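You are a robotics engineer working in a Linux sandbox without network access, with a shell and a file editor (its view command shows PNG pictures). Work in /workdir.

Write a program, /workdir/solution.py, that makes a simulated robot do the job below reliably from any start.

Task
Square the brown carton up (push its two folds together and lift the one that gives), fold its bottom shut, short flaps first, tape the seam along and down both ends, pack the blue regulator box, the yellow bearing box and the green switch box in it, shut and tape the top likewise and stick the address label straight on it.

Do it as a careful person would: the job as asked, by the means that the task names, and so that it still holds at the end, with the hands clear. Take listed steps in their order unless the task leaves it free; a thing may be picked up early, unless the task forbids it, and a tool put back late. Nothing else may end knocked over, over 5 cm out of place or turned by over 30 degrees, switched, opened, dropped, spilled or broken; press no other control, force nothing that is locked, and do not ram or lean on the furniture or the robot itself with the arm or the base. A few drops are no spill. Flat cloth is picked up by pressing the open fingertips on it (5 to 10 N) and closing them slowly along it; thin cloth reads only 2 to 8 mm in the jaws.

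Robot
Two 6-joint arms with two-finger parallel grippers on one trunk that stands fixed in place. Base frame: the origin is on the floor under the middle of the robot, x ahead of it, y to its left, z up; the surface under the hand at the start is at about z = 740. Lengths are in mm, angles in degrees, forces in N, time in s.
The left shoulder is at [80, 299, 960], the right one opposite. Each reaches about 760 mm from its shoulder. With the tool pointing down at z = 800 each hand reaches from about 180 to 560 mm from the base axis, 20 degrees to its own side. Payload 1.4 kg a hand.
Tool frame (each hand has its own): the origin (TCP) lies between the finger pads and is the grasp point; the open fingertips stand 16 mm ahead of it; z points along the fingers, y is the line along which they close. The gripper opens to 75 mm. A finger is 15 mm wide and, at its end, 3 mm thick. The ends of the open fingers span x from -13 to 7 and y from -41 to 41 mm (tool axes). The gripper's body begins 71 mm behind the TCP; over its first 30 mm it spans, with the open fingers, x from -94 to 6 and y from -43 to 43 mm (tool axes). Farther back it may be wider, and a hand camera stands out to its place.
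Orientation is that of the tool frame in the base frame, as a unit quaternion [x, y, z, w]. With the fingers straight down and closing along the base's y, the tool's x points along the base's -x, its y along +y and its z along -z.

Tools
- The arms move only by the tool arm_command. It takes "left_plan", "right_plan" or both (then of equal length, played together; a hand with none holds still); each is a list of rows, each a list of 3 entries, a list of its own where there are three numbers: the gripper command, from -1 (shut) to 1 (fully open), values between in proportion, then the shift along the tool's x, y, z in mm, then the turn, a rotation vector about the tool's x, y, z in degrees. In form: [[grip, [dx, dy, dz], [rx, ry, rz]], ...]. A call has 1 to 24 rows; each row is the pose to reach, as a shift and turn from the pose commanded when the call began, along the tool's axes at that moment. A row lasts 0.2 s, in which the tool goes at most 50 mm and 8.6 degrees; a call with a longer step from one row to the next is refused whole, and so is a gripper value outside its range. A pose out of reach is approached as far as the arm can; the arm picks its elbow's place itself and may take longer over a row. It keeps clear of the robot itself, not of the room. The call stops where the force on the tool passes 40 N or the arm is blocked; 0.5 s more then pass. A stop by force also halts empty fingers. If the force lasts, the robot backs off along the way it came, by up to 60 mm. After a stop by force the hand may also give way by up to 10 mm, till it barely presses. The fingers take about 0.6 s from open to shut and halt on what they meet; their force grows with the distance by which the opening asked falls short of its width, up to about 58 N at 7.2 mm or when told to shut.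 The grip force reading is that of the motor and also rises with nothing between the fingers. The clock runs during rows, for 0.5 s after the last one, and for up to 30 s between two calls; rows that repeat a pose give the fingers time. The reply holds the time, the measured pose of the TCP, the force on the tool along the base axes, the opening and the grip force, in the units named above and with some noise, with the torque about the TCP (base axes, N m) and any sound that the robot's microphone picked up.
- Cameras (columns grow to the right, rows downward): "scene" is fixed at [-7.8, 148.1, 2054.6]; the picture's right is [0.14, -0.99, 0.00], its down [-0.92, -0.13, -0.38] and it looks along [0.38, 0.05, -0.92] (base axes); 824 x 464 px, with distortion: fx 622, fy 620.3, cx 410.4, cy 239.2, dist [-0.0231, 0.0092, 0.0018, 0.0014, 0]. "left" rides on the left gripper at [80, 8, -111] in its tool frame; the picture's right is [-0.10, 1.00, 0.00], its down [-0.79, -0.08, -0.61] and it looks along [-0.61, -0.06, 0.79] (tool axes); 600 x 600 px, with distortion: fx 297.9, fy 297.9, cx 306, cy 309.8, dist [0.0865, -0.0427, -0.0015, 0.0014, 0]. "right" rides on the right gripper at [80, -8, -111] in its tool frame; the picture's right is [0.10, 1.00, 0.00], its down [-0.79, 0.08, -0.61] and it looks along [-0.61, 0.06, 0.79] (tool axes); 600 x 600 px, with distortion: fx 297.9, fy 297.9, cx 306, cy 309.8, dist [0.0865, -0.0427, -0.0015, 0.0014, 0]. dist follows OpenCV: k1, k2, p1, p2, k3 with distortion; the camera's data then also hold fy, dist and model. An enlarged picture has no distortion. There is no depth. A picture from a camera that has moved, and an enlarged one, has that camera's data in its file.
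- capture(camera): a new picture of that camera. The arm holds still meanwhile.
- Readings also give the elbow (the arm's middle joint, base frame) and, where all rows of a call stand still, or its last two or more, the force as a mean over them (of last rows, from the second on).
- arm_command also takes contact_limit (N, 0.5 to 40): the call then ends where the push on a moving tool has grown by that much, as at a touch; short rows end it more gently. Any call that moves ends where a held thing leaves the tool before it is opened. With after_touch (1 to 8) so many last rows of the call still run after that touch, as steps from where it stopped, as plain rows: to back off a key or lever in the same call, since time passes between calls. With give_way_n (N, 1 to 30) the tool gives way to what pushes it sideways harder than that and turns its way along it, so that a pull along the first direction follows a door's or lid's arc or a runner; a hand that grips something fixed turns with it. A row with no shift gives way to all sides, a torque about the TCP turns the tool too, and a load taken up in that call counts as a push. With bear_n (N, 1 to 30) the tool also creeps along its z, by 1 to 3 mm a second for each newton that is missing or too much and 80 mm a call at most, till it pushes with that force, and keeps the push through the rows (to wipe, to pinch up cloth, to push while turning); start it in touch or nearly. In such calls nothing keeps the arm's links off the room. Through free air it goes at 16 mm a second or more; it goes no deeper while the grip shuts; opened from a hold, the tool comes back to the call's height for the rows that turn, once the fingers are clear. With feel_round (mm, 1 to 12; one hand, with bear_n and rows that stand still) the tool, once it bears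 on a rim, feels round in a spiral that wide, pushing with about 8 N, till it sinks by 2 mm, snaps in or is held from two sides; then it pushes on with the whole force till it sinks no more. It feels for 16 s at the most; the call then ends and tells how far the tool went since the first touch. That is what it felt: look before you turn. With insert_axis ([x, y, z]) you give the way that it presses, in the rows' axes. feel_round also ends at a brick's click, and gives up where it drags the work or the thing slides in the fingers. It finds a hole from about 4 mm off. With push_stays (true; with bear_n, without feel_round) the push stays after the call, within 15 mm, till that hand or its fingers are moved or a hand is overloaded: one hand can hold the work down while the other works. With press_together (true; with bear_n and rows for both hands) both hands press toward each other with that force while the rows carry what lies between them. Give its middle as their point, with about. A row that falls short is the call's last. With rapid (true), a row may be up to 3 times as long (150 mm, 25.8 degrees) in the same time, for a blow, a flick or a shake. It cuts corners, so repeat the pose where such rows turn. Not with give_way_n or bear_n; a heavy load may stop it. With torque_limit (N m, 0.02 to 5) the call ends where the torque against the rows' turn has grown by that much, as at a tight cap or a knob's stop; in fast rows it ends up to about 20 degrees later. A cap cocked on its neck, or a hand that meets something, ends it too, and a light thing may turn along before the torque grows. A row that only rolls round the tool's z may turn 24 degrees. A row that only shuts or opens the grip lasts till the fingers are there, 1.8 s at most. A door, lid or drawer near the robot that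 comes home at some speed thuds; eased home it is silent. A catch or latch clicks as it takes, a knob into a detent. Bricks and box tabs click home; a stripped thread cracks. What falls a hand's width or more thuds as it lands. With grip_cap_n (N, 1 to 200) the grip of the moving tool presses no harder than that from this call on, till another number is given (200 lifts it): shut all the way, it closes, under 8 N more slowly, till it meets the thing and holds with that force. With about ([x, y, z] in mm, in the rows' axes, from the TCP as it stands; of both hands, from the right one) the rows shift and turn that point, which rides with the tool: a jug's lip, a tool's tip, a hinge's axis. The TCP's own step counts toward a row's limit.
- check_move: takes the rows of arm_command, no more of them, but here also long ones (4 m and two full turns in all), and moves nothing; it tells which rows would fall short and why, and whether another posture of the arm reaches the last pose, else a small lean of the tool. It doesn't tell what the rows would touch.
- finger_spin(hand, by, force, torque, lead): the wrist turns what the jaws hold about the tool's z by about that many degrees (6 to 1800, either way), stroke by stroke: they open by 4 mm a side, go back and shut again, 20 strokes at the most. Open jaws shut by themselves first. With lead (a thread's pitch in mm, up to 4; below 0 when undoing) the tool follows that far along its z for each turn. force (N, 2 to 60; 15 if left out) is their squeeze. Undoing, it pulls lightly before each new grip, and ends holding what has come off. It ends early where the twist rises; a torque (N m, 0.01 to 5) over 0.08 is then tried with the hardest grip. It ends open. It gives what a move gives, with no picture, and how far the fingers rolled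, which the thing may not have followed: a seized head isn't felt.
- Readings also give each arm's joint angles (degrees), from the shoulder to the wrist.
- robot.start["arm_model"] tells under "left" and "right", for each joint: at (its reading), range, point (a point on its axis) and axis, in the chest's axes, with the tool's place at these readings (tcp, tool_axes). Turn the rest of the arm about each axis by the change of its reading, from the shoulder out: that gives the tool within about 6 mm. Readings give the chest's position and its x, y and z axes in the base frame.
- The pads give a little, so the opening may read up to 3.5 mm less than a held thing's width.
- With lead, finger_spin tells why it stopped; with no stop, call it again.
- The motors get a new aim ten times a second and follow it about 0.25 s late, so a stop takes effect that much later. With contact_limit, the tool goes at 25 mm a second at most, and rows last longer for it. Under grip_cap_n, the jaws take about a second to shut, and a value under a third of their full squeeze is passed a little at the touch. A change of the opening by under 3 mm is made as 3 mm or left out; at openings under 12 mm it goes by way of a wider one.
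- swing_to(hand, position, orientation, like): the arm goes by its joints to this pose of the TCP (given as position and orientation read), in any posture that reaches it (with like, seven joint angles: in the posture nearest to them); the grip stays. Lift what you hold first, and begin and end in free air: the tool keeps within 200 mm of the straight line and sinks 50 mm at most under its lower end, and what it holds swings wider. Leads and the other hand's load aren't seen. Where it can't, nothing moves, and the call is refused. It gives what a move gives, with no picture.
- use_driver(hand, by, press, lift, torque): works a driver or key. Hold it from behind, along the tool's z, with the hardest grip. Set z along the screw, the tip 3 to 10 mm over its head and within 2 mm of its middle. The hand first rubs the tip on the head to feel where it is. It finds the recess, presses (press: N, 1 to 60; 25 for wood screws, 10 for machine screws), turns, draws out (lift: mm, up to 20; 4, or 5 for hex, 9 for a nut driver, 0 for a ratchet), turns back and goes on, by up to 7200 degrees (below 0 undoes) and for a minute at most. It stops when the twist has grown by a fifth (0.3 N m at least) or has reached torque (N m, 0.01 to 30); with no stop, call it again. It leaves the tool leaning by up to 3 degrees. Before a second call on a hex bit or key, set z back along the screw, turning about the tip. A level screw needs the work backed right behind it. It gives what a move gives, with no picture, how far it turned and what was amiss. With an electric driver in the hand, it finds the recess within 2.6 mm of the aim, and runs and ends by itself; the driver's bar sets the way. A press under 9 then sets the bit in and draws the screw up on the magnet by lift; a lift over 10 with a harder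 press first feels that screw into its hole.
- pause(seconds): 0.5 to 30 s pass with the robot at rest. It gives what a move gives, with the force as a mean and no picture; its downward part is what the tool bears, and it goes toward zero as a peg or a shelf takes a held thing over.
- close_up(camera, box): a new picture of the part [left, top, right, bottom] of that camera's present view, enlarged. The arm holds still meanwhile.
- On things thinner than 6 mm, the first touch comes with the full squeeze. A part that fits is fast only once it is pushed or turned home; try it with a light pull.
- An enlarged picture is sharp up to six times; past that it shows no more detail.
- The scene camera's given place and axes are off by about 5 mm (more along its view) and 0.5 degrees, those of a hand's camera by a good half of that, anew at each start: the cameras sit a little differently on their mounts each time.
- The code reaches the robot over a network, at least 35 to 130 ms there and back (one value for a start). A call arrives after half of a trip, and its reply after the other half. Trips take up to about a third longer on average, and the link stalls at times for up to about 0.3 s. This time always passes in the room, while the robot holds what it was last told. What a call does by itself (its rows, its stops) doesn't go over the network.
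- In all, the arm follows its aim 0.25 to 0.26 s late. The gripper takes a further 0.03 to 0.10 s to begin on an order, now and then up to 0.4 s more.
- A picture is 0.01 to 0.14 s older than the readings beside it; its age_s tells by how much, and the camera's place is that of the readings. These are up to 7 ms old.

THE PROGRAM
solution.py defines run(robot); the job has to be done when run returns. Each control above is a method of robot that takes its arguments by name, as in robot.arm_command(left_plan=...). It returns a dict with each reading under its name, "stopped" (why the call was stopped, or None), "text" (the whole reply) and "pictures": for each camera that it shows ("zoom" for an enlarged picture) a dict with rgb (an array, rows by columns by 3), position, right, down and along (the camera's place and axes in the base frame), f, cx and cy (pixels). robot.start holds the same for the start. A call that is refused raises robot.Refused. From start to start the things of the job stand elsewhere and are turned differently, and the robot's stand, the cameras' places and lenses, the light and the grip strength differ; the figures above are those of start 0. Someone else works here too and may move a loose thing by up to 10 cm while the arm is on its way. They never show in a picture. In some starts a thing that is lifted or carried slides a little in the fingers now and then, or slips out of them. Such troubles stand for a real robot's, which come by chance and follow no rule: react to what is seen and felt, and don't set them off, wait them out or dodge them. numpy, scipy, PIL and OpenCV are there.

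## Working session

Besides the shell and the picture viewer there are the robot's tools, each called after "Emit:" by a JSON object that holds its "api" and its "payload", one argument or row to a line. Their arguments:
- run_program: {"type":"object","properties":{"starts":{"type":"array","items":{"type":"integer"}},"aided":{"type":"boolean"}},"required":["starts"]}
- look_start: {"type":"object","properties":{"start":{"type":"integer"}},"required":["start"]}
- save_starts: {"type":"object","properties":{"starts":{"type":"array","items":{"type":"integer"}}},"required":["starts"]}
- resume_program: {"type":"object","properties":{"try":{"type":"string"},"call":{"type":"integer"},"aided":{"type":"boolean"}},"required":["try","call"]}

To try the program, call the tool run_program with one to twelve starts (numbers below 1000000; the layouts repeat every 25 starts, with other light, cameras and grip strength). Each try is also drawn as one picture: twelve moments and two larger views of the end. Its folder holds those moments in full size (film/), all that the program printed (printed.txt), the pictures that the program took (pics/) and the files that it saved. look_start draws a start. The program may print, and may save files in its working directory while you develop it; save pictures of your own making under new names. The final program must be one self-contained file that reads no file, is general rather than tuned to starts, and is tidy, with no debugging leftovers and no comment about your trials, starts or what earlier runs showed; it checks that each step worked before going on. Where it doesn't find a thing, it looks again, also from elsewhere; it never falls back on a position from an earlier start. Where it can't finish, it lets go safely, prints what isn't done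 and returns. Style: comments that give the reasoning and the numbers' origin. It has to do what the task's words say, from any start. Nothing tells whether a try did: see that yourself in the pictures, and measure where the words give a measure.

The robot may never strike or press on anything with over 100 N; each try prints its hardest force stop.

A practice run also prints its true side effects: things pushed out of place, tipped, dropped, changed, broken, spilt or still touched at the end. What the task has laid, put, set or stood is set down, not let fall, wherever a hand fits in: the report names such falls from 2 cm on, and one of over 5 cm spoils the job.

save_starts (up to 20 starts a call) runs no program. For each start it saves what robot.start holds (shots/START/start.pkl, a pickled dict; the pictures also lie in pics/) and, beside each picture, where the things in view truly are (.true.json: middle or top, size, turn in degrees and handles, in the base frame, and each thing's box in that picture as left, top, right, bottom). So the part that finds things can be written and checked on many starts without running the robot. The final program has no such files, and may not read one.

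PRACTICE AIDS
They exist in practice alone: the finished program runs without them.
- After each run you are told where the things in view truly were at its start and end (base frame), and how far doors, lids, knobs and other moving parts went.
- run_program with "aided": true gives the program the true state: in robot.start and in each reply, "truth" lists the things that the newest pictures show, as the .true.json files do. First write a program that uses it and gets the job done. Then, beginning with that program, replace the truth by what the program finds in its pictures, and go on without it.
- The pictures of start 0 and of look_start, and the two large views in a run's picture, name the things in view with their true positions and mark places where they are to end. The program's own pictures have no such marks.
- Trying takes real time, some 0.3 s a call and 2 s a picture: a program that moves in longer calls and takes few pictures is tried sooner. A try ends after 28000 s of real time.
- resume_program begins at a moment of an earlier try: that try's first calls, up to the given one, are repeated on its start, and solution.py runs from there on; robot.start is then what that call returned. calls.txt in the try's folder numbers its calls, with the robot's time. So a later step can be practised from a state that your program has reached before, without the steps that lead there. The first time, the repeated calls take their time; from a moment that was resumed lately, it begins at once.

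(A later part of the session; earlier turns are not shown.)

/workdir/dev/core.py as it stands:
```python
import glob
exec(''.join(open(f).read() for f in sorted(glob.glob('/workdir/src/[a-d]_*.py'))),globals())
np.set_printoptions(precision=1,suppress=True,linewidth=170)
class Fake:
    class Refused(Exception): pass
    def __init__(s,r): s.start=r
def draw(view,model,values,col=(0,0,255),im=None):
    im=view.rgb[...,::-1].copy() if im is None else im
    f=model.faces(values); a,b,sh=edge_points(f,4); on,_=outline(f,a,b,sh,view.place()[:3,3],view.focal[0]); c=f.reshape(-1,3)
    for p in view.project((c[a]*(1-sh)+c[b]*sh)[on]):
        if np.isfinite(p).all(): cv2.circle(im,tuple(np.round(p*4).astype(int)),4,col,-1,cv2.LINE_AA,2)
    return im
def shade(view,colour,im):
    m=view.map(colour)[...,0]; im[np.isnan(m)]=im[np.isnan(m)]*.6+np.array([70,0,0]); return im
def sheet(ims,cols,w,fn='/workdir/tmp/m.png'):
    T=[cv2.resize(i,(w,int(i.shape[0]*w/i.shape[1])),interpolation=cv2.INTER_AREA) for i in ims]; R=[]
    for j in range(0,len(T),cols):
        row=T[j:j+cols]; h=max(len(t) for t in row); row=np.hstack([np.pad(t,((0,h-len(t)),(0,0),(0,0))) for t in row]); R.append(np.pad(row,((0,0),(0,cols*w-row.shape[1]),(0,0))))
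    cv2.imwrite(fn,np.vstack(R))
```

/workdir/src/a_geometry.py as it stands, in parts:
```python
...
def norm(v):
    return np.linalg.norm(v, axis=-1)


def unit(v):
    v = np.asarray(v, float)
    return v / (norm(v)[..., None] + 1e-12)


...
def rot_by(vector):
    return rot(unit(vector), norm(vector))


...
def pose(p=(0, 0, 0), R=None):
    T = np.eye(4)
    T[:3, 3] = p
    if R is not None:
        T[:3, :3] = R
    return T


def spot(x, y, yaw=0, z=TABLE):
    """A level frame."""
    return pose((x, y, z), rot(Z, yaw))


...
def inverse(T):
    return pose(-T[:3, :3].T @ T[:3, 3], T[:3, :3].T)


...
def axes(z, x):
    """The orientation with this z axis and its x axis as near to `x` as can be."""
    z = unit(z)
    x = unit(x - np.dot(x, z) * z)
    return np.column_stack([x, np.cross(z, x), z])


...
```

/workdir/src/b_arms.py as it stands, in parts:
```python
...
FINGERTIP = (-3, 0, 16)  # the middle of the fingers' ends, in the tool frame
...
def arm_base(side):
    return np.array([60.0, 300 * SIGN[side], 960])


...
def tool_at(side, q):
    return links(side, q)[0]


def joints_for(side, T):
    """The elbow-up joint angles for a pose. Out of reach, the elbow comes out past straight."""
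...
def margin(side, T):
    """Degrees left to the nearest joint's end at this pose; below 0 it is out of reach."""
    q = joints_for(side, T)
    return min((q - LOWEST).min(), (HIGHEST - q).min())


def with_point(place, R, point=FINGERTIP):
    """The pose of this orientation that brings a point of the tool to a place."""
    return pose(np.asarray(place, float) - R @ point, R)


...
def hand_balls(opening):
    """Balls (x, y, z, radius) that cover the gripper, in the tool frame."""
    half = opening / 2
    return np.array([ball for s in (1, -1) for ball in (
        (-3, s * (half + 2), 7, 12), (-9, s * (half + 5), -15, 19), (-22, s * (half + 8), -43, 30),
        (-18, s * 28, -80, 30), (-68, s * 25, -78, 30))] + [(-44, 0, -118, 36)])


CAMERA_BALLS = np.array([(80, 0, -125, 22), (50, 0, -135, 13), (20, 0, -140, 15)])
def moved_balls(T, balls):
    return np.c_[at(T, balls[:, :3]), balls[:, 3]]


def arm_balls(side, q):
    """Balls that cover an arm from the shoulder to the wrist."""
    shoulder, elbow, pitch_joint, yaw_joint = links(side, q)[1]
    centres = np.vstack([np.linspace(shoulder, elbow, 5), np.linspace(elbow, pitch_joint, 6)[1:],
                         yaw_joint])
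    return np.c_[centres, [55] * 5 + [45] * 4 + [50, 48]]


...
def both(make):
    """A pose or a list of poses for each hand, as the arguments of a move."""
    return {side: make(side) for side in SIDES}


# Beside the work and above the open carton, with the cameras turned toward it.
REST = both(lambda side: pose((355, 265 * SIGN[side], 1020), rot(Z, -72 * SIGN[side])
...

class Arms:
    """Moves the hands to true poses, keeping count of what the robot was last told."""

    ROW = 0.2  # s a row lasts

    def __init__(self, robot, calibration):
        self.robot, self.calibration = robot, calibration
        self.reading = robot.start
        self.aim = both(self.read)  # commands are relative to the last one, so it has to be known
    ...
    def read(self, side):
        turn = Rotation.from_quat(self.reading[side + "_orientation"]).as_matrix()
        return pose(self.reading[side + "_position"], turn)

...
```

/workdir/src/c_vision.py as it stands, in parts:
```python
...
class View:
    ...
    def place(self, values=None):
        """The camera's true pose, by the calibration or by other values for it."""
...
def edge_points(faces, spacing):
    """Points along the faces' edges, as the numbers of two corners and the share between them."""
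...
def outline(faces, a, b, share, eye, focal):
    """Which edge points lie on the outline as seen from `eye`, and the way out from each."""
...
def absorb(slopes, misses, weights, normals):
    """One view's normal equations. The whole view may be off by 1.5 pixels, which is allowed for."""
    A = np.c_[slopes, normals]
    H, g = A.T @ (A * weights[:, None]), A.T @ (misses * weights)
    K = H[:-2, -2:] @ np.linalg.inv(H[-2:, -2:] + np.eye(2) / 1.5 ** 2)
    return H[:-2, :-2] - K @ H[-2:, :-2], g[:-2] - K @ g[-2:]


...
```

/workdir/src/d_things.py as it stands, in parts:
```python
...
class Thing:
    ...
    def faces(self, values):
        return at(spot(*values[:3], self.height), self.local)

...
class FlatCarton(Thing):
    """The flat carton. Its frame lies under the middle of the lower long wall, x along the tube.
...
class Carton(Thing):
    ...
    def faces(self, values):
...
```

```bash
cd /workdir; python3 - <<'E'
s=open('src/b_arms.py').read()
old=s[s.index("# Beside the work and above"):s.index("class Arms:")]
new='''HAND_CAMERA = np.array([80, 0, -111])  # in the tool frame
SIGHT = rot(Y, -16) @ Z  # the middle of its free view: 22 degrees above the fingertips


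def looking(eye, target, roll=0):
    """The tool's pose with its camera at `eye`; at roll 0 the fingers are beyond the target."""
    R = axes(np.subtract(target, eye), -Z) @ rot(Z, roll) @ rot(Y, 16)
    return with_point(eye, R, HAND_CAMERA)


def viewpoint(side, target, swing=0):
    """A pose in reach from which the hand's camera looks down on a place."""
    back = rot(Z, swing) @ unit((arm_base(side) - target) * (1, 1, 0))
    poses = [looking(target + back * distance + 290 * Z, target, roll)
             for distance in range(100, 400, 40) for roll in (0, 30, -30)]
    return next((T for T in poses if margin(side, T) > 8), REST[side])


# Beside the work and 100 mm above the open carton, with all of it in the cameras' free view.
REST = both(lambda side: looking((345, 370 * SIGN[side], 1150), (425, 0, 870)))


'''
open('src/b_arms.py','w').write(s.replace(old,new))
E
cat > dev/t_design.py <<'E'
from core import *
rng=np.random.default_rng(0); side='left'
for k in SIDES: print(joints_for(k,REST[k]),REST[k][:3,3])
m=FlatCarton(); x=np.array([435,85,0.]); f=m.faces(x); a,b,sh=edge_points(f,12)
CAM=pose((80,8,-111),axes([-.61,-.06,.79],np.array([-.1,1,0])))
def cam(q,c): return tool_at(side,q+c[6:12])@CAM@pose(c[:3],rot_by(c[3:6]))
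def pr(P,T): l=at(inverse(T),P); return 298*l[:,:2]/l[:,2:],l[:,2]
def info(T):
    q=joints_for(side,T); C=cam(q,np.zeros(12)); on,out=outline(f,a,b,sh,C[:3,3],298)
    def pts(c): cs=m.faces(x+c[12:]).reshape(-1,3); return (cs[a]*(1-sh)+cs[b]*sh)
    P=pts(np.zeros(15)); u,z=pr(P,C); on&=(z>30)&(abs(u[:,0])<285)&(u[:,1]>-285)&(u[:,1]<-25+np.maximum(abs(u[:,0])-110,0)*.7)
    if on.sum()<25: return None
    n=unit(pr(P+out,C)[0]-u)[on]; J=np.array([((pr(pts(d)[on],cam(q,d))[0]-u[on])*n).sum(1)/.05 for d in np.eye(15)*.05]).T
    return absorb(J,np.zeros(len(n)),np.full(len(n),1/9),n)[0]
W=[with_point((430,y,z),R) for y,z,R in ((170,740,rot(X,-45)@DOWN),(123,900,rot(X,-25)@rot(Y,-30)@DOWN),(123,820,rot(X,-25)@rot(Y,-30)@DOWN),(123,1010,rot(X,-75)@DOWN),(40,930,rot(X,-20)@axes(-Z,Y)),(400,750,DOWN),(-40,1010,rot(Y,-70)@DOWN),(100,770,axes(-Z,Y)),(130,900,rot(Y,-70)@axes(-Z,Y)))]
G=[]
for T in W:
    q=joints_for(side,T); p=at(T,FINGERTIP); G.append(np.array([at(inverse(spot(*(x+d[12:])))@tool_at(side,q+d[6:12]),FINGERTIP)-at(inverse(spot(*x))@tool_at(side,q),FINGERTIP) for d in np.eye(15)*.05]).T/.05)
G=np.vstack(G)
H=np.diag(1/np.r_[[1.]*3,[.3]*3,[1.5]*3,[2]*3,[8,8,1]]**2)+info(REST[side])
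cost=lambda H: np.sqrt(np.trace(G@np.linalg.inv(H)@G.T)/len(W))
C=[]
while len(C)<1200:
    eye=np.round(rng.uniform((250,90,900),(600,420,1200)),-1); tg=np.r_[np.round(rng.uniform((300,-150),(570,210)),-1),740]; roll=int(rng.integers(-6,7)*20); T=looking(eye,tg,roll)
    if margin(side,T)<12: continue
    q=joints_for(side,T); B=np.vstack([moved_balls(T,np.vstack([hand_balls(75),CAMERA_BALLS])),arm_balls(side,q)[7:]])
    if (B[:,2]-B[:,3]).min()<830 or (B[:,1]-B[:,3]).min()<25 or (B[:,0]-B[:,3]).min()<170 or (B[:,1]+B[:,3]).max()>500 or (B[:,0]+B[:,3]).max()>640: continue
    I=info(T)
    if I is not None: C.append((eye,tg,roll,I,q))
print(cost(H))
for i in range(7):
    c=min(C,key=lambda c:cost(H+c[3])); C=[d for d in C if norm(d[4]-c[4])>35]; H=H+c[3]; print(c[0].astype(int).tolist(),c[1][:2].astype(int).tolist(),c[2],c[4],round(cost(H),2))
E
cd dev; OMP_NUM_THREADS=1 python3 t_design.py
```

```text
[ -1.2  10.5  64.1  97.1  53.3 -76.3] [ 372.7  241.9 1110.7]
[ -1.2  10.5  64.1  97.1  53.3 -76.3] [ 372.7 -241.9 1110.7]
11.884547725284845
[370, 220, 940] [460, 70] 0 [ 23.7  23.8 100.8  34.4  75.8 -32.7] 4.02
[290, 320, 990] [520, -130] -120 [-20.1  35.6 110.1  56.8  19.1  11.8] 2.39
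[460, 90, 1020] [500, 140] -20 [11.4 40.4 68.1 67.7 85.6 82.2] 1.86
[450, 380, 940] [550, 20] 40 [  -4.7    8.5  122.4   22.9   45.5 -102.4] 1.61
[340, 300, 910] [550, -50] -20 [  0.6  12.6 119.2  19.6  43.9 -29.5] 1.45
[430, 180, 1080] [420, 170] 0 [ 37.9  17.   94.6  66.7 103.5 -97.3] 1.32
[340, 190, 980] [390, 50] -80 [10.4 37.1 87.3 55.8 57.4 15.5] 1.21
```

```bash
cd /workdir; ls; ls src dev
```

```text
dev
pics
runs
shots
solution.py
src
start0
tmp
dev:
__pycache__
core.py
head.py
kin.py
lab.py
last.sh
mont.py
overview.py
steps.py
t_block.py
t_box.py
t_cal.py
t_cal2.py
t_clamp.py
t_clamp2.py
t_col.py
t_col2.py
t_col3.py
t_design.py
t_fit.py
t_fric.py
t_g.py
t_hist.py
t_k.py
t_kin.py
t_pinch.py
t_place.py
t_place2.py
t_reach.py
t_sag.py
t_stiff.py
t_tape_kin.py
t_tips.py
t_turn.py
topview.py

src:
a_geometry.py
b_arms.py
c_vision.py
d_things.py
```

```bash
cd /workdir; cat src/a_geometry.py src/b_arms.py
```

```text
"""Square up a flat carton, tape its bottom, pack three boxes, tape its top and label it.

Lengths are in mm, angles in degrees and forces in N. Poses are 4 x 4 matrices in the base
frame unless a name says otherwise.

Three ideas carry the program:
  * The arms' readings are off by up to 2.5 degrees a joint, so they and the cameras are first
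    calibrated on the flat carton. All plans are made in that true space.
  * The arms are soft and feel little. A force is made by commanding the pose that the joints'
    stiffness needs for it (see `pressing`), not by feedback.
  * Things are found by fitting the outline of a model to their colour in several pictures.
    Every step looks before it acts and looks again to see that it worked.
"""
import itertools

import cv2
import numpy as np
from scipy.spatial.transform import Rotation

SIDES = ("left", "right")
SIGN = {"left": 1, "right": -1}  # the side of the base's y on which an arm stands
TABLE = 740.0  # height of the table, from the robot's description
X, Y, Z = np.eye(3)


class Setback(Exception):
    """Something went other than planned; the step may look again and start over."""


# ---------------------------------------------------------------------------- geometry

def sind(a):
    return np.sin(np.radians(a))


def cosd(a):
    return np.cos(np.radians(a))


def norm(v):
    return np.linalg.norm(v, axis=-1)


def unit(v):
    v = np.asarray(v, float)
    return v / (norm(v)[..., None] + 1e-12)


def wrap(angle, period=360):
    return (angle + period / 2) % period - period / 2


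def ramp(value, zero, one):
    """A soft threshold: 0 at `zero`, 1 at `one`."""
    return np.clip((value - zero) / (one - zero), 0, 1)


def rot(axis, angle):
    """The matrix of a turn about a unit axis."""
    x, y, z = axis
    k = np.array([[0, -z, y], [z, 0, -x], [-y, x, 0]])
    return np.eye(3) + sind(angle) * k + (1 - cosd(angle)) * k @ k


def rot_by(vector):
    return rot(unit(vector), norm(vector))


def turn_of(R):
    return np.degrees(Rotation.from_matrix(R).as_rotvec())


def pose(p=(0, 0, 0), R=None):
    T = np.eye(4)
    T[:3, 3] = p
    if R is not None:
        T[:3, :3] = R
    return T


def spot(x, y, yaw=0, z=TABLE):
    """A level frame."""
    return pose((x, y, z), rot(Z, yaw))


def raised(T, height):
    return pose((0, 0, height)) @ T


def inverse(T):
    return pose(-T[:3, :3].T @ T[:3, 3], T[:3, :3].T)


def at(T, points):
    return np.asarray(points, float) @ T[:3, :3].T + T[:3, 3]


def yaw_of(T):
    return np.degrees(np.arctan2(T[1, 0], T[0, 0]))


def axes(z, x):
    """The orientation with this z axis and its x axis as near to `x` as can be."""
    z = unit(z)
    x = unit(x - np.dot(x, z) * z)
    return np.column_stack([x, np.cross(z, x), z])


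def blend(A, B, t):
    turn = turn_of(B[:3, :3] @ A[:3, :3].T)
    return pose(A[:3, 3] * (1 - t) + B[:3, 3] * t, rot_by(turn * t) @ A[:3, :3])


def gap(A, B):
    """Distance and angle between two poses."""
    return norm(A[:3, 3] - B[:3, 3]), norm(turn_of(A[:3, :3].T @ B[:3, :3]))


DOWN = axes(-Z, -X)  # fingers straight down, closing along the base's y


# ---------------------------------------------------------------------------- kinematics
# From robot.start["arm_model"]: a base turn, three parallel joints, a wrist yaw and a roll.
# The readings' third entry is no joint and is left out.

UPPER_ARM, FOREARM, WRIST_LINK = 264.0, 252.2, 74.0
ELBOW_CROOK = 13.76  # the forearm's bend: the arm is straight at this elbow reading
WRIST_TO_TCP = np.array([44.3, 0, 166.0])
LOWEST = np.array([-148, -88, ELBOW_CROOK + 8, -88, 2, -118])
HIGHEST = np.array([173, 118, 175, 88, 178, 118])
# N m per radian, from how far the joints trail under the tape gun's weight.
STIFFNESS = np.array([80, 80, 80, 10, 10, 10.0])

FINGERTIP = (-3, 0, 16)  # the middle of the fingers' ends, in the tool frame
FINGER_BACK = (7, 0, 16)  # the end of their straight side; the other side slopes away


def arm_base(side):
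    return np.array([60.0, 300 * SIGN[side], 960])


def links(side, q):
    """The tool's pose, and the places of shoulder, elbow and the two wrist joints."""
    s = -SIGN[side]
    heading = rot(Z, s * q[0])
    pitch = q[1] + q[2] + q[3]
    points = [arm_base(side) + 20 * heading[:, 0]]
    for length, a in ((UPPER_ARM, q[1]), (FOREARM, q[1] + q[2] - ELBOW_CROOK), (WRIST_LINK, pitch)):
        points.append(points[-1] + length * (sind(a) * heading[:, 0] + cosd(a) * Z))
    R = heading @ rot(Y, pitch) @ rot(X, s * (q[4] - 90)) @ rot(Z, s * q[5])
    return pose(points[-1] + R @ WRIST_TO_TCP, R), np.array(points)


def tool_at(side, q):
    return links(side, q)[0]


def joints_for(side, T):
    """The elbow-up joint angles for a pose. Out of reach, the elbow comes out past straight."""
    s = -SIGN[side]
    wrist = at(T, -WRIST_TO_TCP) - arm_base(side)
    heading = np.degrees(np.arctan2(wrist[1], wrist[0]))
    R = rot(Z, -heading) @ T[:3, :3]
    pitch = wrap(np.degrees(np.arctan2(R[0, 2], R[2, 2])) - 150) + 150
    yaw = -np.degrees(np.arcsin(np.clip(R[1, 2], -1, 1)))
    rest = (rot(Y, pitch) @ rot(X, yaw)).T @ R
    roll = np.degrees(np.arctan2(rest[1, 0], rest[0, 0]))
    out = norm(wrist[:2]) - 20 - WRIST_LINK * sind(pitch)
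    up = wrist[2] - WRIST_LINK * cosd(pitch)
    span = np.hypot(out, up)
    bend = np.arccos(np.clip((span ** 2 - UPPER_ARM ** 2 - FOREARM ** 2)
                             / (2 * UPPER_ARM * FOREARM), -1, 1))
    shoulder = np.degrees(np.arctan2(out, up)
                          - np.arctan2(FOREARM * np.sin(bend), UPPER_ARM + FOREARM * np.cos(bend)))
    elbow = np.degrees(bend) + ELBOW_CROOK
    too_far = max(0, span - UPPER_ARM - FOREARM)
    return np.array([s * heading, shoulder, elbow - too_far / 4, pitch - shoulder - elbow,
                     90 + s * yaw, s * roll])


def margin(side, T):
    """Degrees left to the nearest joint's end at this pose; below 0 it is out of reach."""
    q = joints_for(side, T)
    return min((q - LOWEST).min(), (HIGHEST - q).min())


def with_point(place, R, point=FINGERTIP):
    """The pose of this orientation that brings a point of the tool to a place."""
    return pose(np.asarray(place, float) - R @ point, R)


def bearing(side, T, *loads):
    """The command that leaves the soft arm at T under outer loads, each (place, force)."""
    q = joints_for(side, T)
    here = tool_at(side, q)
    torque = np.zeros(6)
    for i, step in enumerate(np.eye(6) * 0.01):
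        moved = tool_at(side, q + step) @ inverse(here)
        work = sum((at(moved, place) - place) @ force for place, force in loads)
        torque[i] = work / 1000 / np.radians(0.01)
    return tool_at(side, q - np.degrees(torque / STIFFNESS)) @ inverse(here) @ T


def pressing(side, T, force, point=FINGERTIP):
    """The command with which a point of the tool, held up at T, pushes with this force."""
    return bearing(side, T, (at(T, point), -np.asarray(force, float)))


def leaned(side, T):
    """T with the fingers tipped outward as little as it takes to come within reach."""
    outward = unit((T[:3, 3] - arm_base(side)) * (1, 1, 0))
    for lean in range(0, 61, 3):
        tipped = pose(T[:3, 3], rot(np.cross(outward, Z), lean) @ T[:3, :3])
        if margin(side, tipped) > 5:
            return tipped
    return T


def hand_balls(opening):
    """Balls (x, y, z, radius) that cover the gripper, in the tool frame."""
    half = opening / 2
    return np.array([ball for s in (1, -1) for ball in (
        (-3, s * (half + 2), 7, 12), (-9, s * (half + 5), -15, 19), (-22, s * (half + 8), -43, 30),
        (-18, s * 28, -80, 30), (-68, s * 25, -78, 30))] + [(-44, 0, -118, 36)])


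CAMERA_BALLS = np.array([(80, 0, -125, 22), (50, 0, -135, 13), (20, 0, -140, 15)])


def moved_balls(T, balls):
    return np.c_[at(T, balls[:, :3]), balls[:, 3]]


def arm_balls(side, q):
    """Balls that cover an arm from the shoulder to the wrist."""
    shoulder, elbow, pitch_joint, yaw_joint = links(side, q)[1]
    centres = np.vstack([np.linspace(shoulder, elbow, 5), np.linspace(elbow, pitch_joint, 6)[1:],
                         yaw_joint])
    return np.c_[centres, [55] * 5 + [45] * 4 + [50, 48]]


def clearance(balls, blocks, others):
    """The least room between balls and the table, blocks (pose, half sizes) and other balls."""
    room = [balls[:, 2] - TABLE, (norm(balls[:, None, :3] - others[:, :3]) - others[:, 3]).min(1)]
    for T, half in blocks:
        beyond = np.abs(at(inverse(T), balls[:, :3])) - half
        room.append(norm(np.maximum(beyond, 0)) + np.minimum(beyond.max(1), 0))
    return (np.min(room, axis=0) - balls[:, 3]).min()


# ---------------------------------------------------------------------------- moving the arms

def other(side):
    return SIDES[side == "left"]


def both(make):
    """A pose or a list of poses for each hand, as the arguments of a move."""
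    return {side: make(side) for side in SIDES}


HAND_CAMERA = np.array([80, 0, -111])  # in the tool frame
SIGHT = rot(Y, -16) @ Z  # the middle of its free view: 22 degrees above the fingertips


def looking(eye, target, roll=0):
    """The tool's pose with its camera at `eye`; at roll 0 the fingers are beyond the target."""
    R = axes(np.subtract(target, eye), -Z) @ rot(Z, roll) @ rot(Y, 16)
    return with_point(eye, R, HAND_CAMERA)


def viewpoint(side, target, swing=0):
    """A pose in reach from which the hand's camera looks down on a place."""
    back = rot(Z, swing) @ unit((arm_base(side) - target) * (1, 1, 0))
    poses = [looking(target + back * distance + 290 * Z, target, roll)
             for distance in range(100, 400, 40) for roll in (0, 30, -30)]
    return next((T for T in poses if margin(side, T) > 8), REST[side])


# Beside the work and 100 mm above the open carton, with all of it in the cameras' free view.
REST = both(lambda side: looking((345, 370 * SIGN[side], 1150), (425, 0, 870)))


class Arms:
    """Moves the hands to true poses, keeping count of what the robot was last told."""

    ROW = 0.2  # s a row lasts

    def __init__(self, robot, calibration):
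        self.robot, self.calibration = robot, calibration
        self.reading = robot.start
        self.aim = both(self.read)  # commands are relative to the last one, so it has to be known
        self.adrift = set(SIDES)  # hands whose aim is known only to within the joints' friction
        self.jaws = both(self.opening)
        self.carried = both(lambda side: np.zeros((0, 4)))  # balls round a held thing
        self.blocks = {}  # what stands in the way, by name
        self.heard = ""

    def call(self, name, **arguments):
        try:
            reply = getattr(self.robot, name)(**arguments)
        except self.robot.Refused as refusal:
            raise Setback(f"the robot refused: {refusal}")
        if "left_position" in reply:
            self.reading = reply
        self.heard += reply["text"].partition("heard")[2]
        return reply

    def read(self, side):
        turn = Rotation.from_quat(self.reading[side + "_orientation"]).as_matrix()
        return pose(self.reading[side + "_position"], turn)

    def read_joints(self, side):
        return np.delete(self.reading[side + "_joint angles"], 2)

    def opening(self, side):
        return self.reading[side + "_opening"]

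    def true_joints(self, side):
        return self.read_joints(side) + self.calibration.offsets(side)

    def where(self, side):
        """Where the tool truly is."""
        return self.calibration.correction(side, self.read_joints(side)) @ self.read(side)

    def goal(self, side):
        """Where the tool would truly be if nothing held it back."""
        return self.calibration.correction(side, joints_for(side, self.aim[side])) @ self.aim[side]

    def command(self, side, T):
        """What the robot has to be told for a true pose; cut back to the joints' ranges."""
        q = joints_for(side, T) - self.calibration.offsets(side)
        return tool_at(side, np.clip(q, LOWEST + 0.5, HIGHEST - 0.5))

    def balls(self, side, q):
        on_tool = np.vstack([hand_balls(self.jaws[side]), CAMERA_BALLS, self.carried[side]])
        return np.vstack([moved_balls(tool_at(side, q), on_tool), arm_balls(side, q)])

    def move(self, speed=150, turn=35, jaws=None, wait=0, **ways):
        """Go straight through the poses given for each hand, both keeping step.

        `jaws` gives openings by hand, `wait` the seconds to stay at the end. A stop is a Setback.
        """
        ways = {side: [self.command(side, T) for T in np.reshape(way, (-1, 4, 4))]
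                for side, way in ways.items()}
        rows = {side: [self.aim[side]] for side in ways}
        for i in range(max(map(len, ways.values()))):
            legs = {side: (rows[side][-1], way[min(i, len(way) - 1)]) for side, way in ways.items()}
            seconds = max(max(np.divide(gap(*leg), (speed, turn))) for leg in legs.values())
            count = int(seconds / self.ROW) + 1
            for side, leg in legs.items():
                rows[side] += [blend(*leg, (k + 1) / count) for k in range(count)]
        self.jaws.update(jaws or {})
        self.play({side: path[1:] + path[-1:] * round(wait / self.ROW)
                   for side, path in rows.items()})

    def play(self, rows, **options):
        """Send commands row by row, in calls of the 24 rows that the robot takes at most."""
        for first in range(0, max(map(len, rows.values())), 24):
            plans = {}
            for side, path in rows.items():
                steps = [inverse(self.aim[side]) @ T for T in path[first:first + 24]]
                plans[side + "_plan"] = [[self.jaws[side] / 37.5 - 1, T[:3, 3].round(2).tolist(),
                                          turn_of(T[:3, :3]).round(3).tolist()] for T in steps]
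            reply = self.call("arm_command", **plans, **options)
            fell_short = "out of reach" in reply["text"]
            for side, path in rows.items():
                # After a stop the robot takes the measured pose as its command.
                self.aim[side] = self.read(side) if reply["stopped"] else path[first:first + 24][-1]
            if reply["stopped"] or fell_short:
                self.adrift |= set(rows)
            if reply["stopped"]:
                raise Setback(f"the arm stopped: {reply['stopped']}")

    def fingers(self, side, opening, force=None):
        """Set the jaws and give them the second they take; returns the opening reached."""
        self.jaws[side] = float(np.clip(opening, 0, 75))
        self.play({side: [self.aim[side]] * 5}, **({"grip_cap_n": force} if force else {}))
        return self.opening(side)

    def settle(self, side, T, **options):
        """Go to T and make up for what friction left of the way (8 mm with a level hand)."""
        self.move(**{side: T}, **options)
        short = T[:3, 3] - self.where(side)[:3, 3]
        if norm(short) > 2:
            self.move(**{side: pose(short) @ T}, **options)

    def route(self, side, T, others):
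        """Joint angles on a way to T that keeps clear, by as few detours as will do."""
        start = self.goal(side)
        aside = [[], [raised(start, 70)], [pose((-30, 60 * SIGN[side], 130)) @ start]]
        above = [[], [raised(T, 70)], [pose((-30, 60 * SIGN[side], 130)) @ T]]
        choices = sorted(itertools.product(aside, ([], [REST[side]]), above),
                         key=lambda vias: sum(map(len, vias)))
        blocks = list(self.blocks.values())

        def room(q):
            return clearance(self.balls(side, q), blocks, others)

        ends = [joints_for(side, end) for end in (start, T)]
        wanted = min(20, min(map(room, ends)) - 3)
        best_room, best = -np.inf, None
        for vias in choices:
            stops = [ends[0], *(joints_for(side, leaned(side, V)) for V in sum(vias, [])), ends[1]]
            stops = np.clip(stops, LOWEST, HIGHEST)
            way = [q for a, b in zip(stops, stops[1:])
                   for q in np.linspace(a, b, int(np.abs(b - a).max() / 5) + 2)[1:]]
            least = min(map(room, way))
            if least > best_room + 2:
                best_room, best = least, way
            if least >= wanted:
                break
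        return best

    def travel(self, jaws=None, **goals):
        """Take the hands through free air, by their joints and round what is in the way."""
        self.jaws.update(jaws or {})
        ways = {}
        for side, T in goals.items():
            mate = other(side)
            there = joints_for(mate, goals[mate]) if mate in goals else self.true_joints(mate)
            ways[side] = [tool_at(side, q) for q in self.route(side, T, self.balls(mate, there))]
        self.move(speed=230, turn=42, **ways)
        for side in self.adrift & set(goals):
            # swing_to is the one absolute command, so it makes the aim known again.
            aim = self.aim[side]
            self.call("swing_to", hand=side, position=aim[:3, 3].tolist(),
                      orientation=Rotation.from_matrix(aim[:3, :3]).as_quat().tolist(),
                      like=list(self.reading[side + "_joint angles"]))
            self.adrift.remove(side)

    def rest(self, *sides):
        sides = [side for side in sides or SIDES
                 if side in self.adrift or max(gap(self.goal(side), REST[side])) > 15]
        if sides:
            self.travel(**{side: REST[side] for side in sides})
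```

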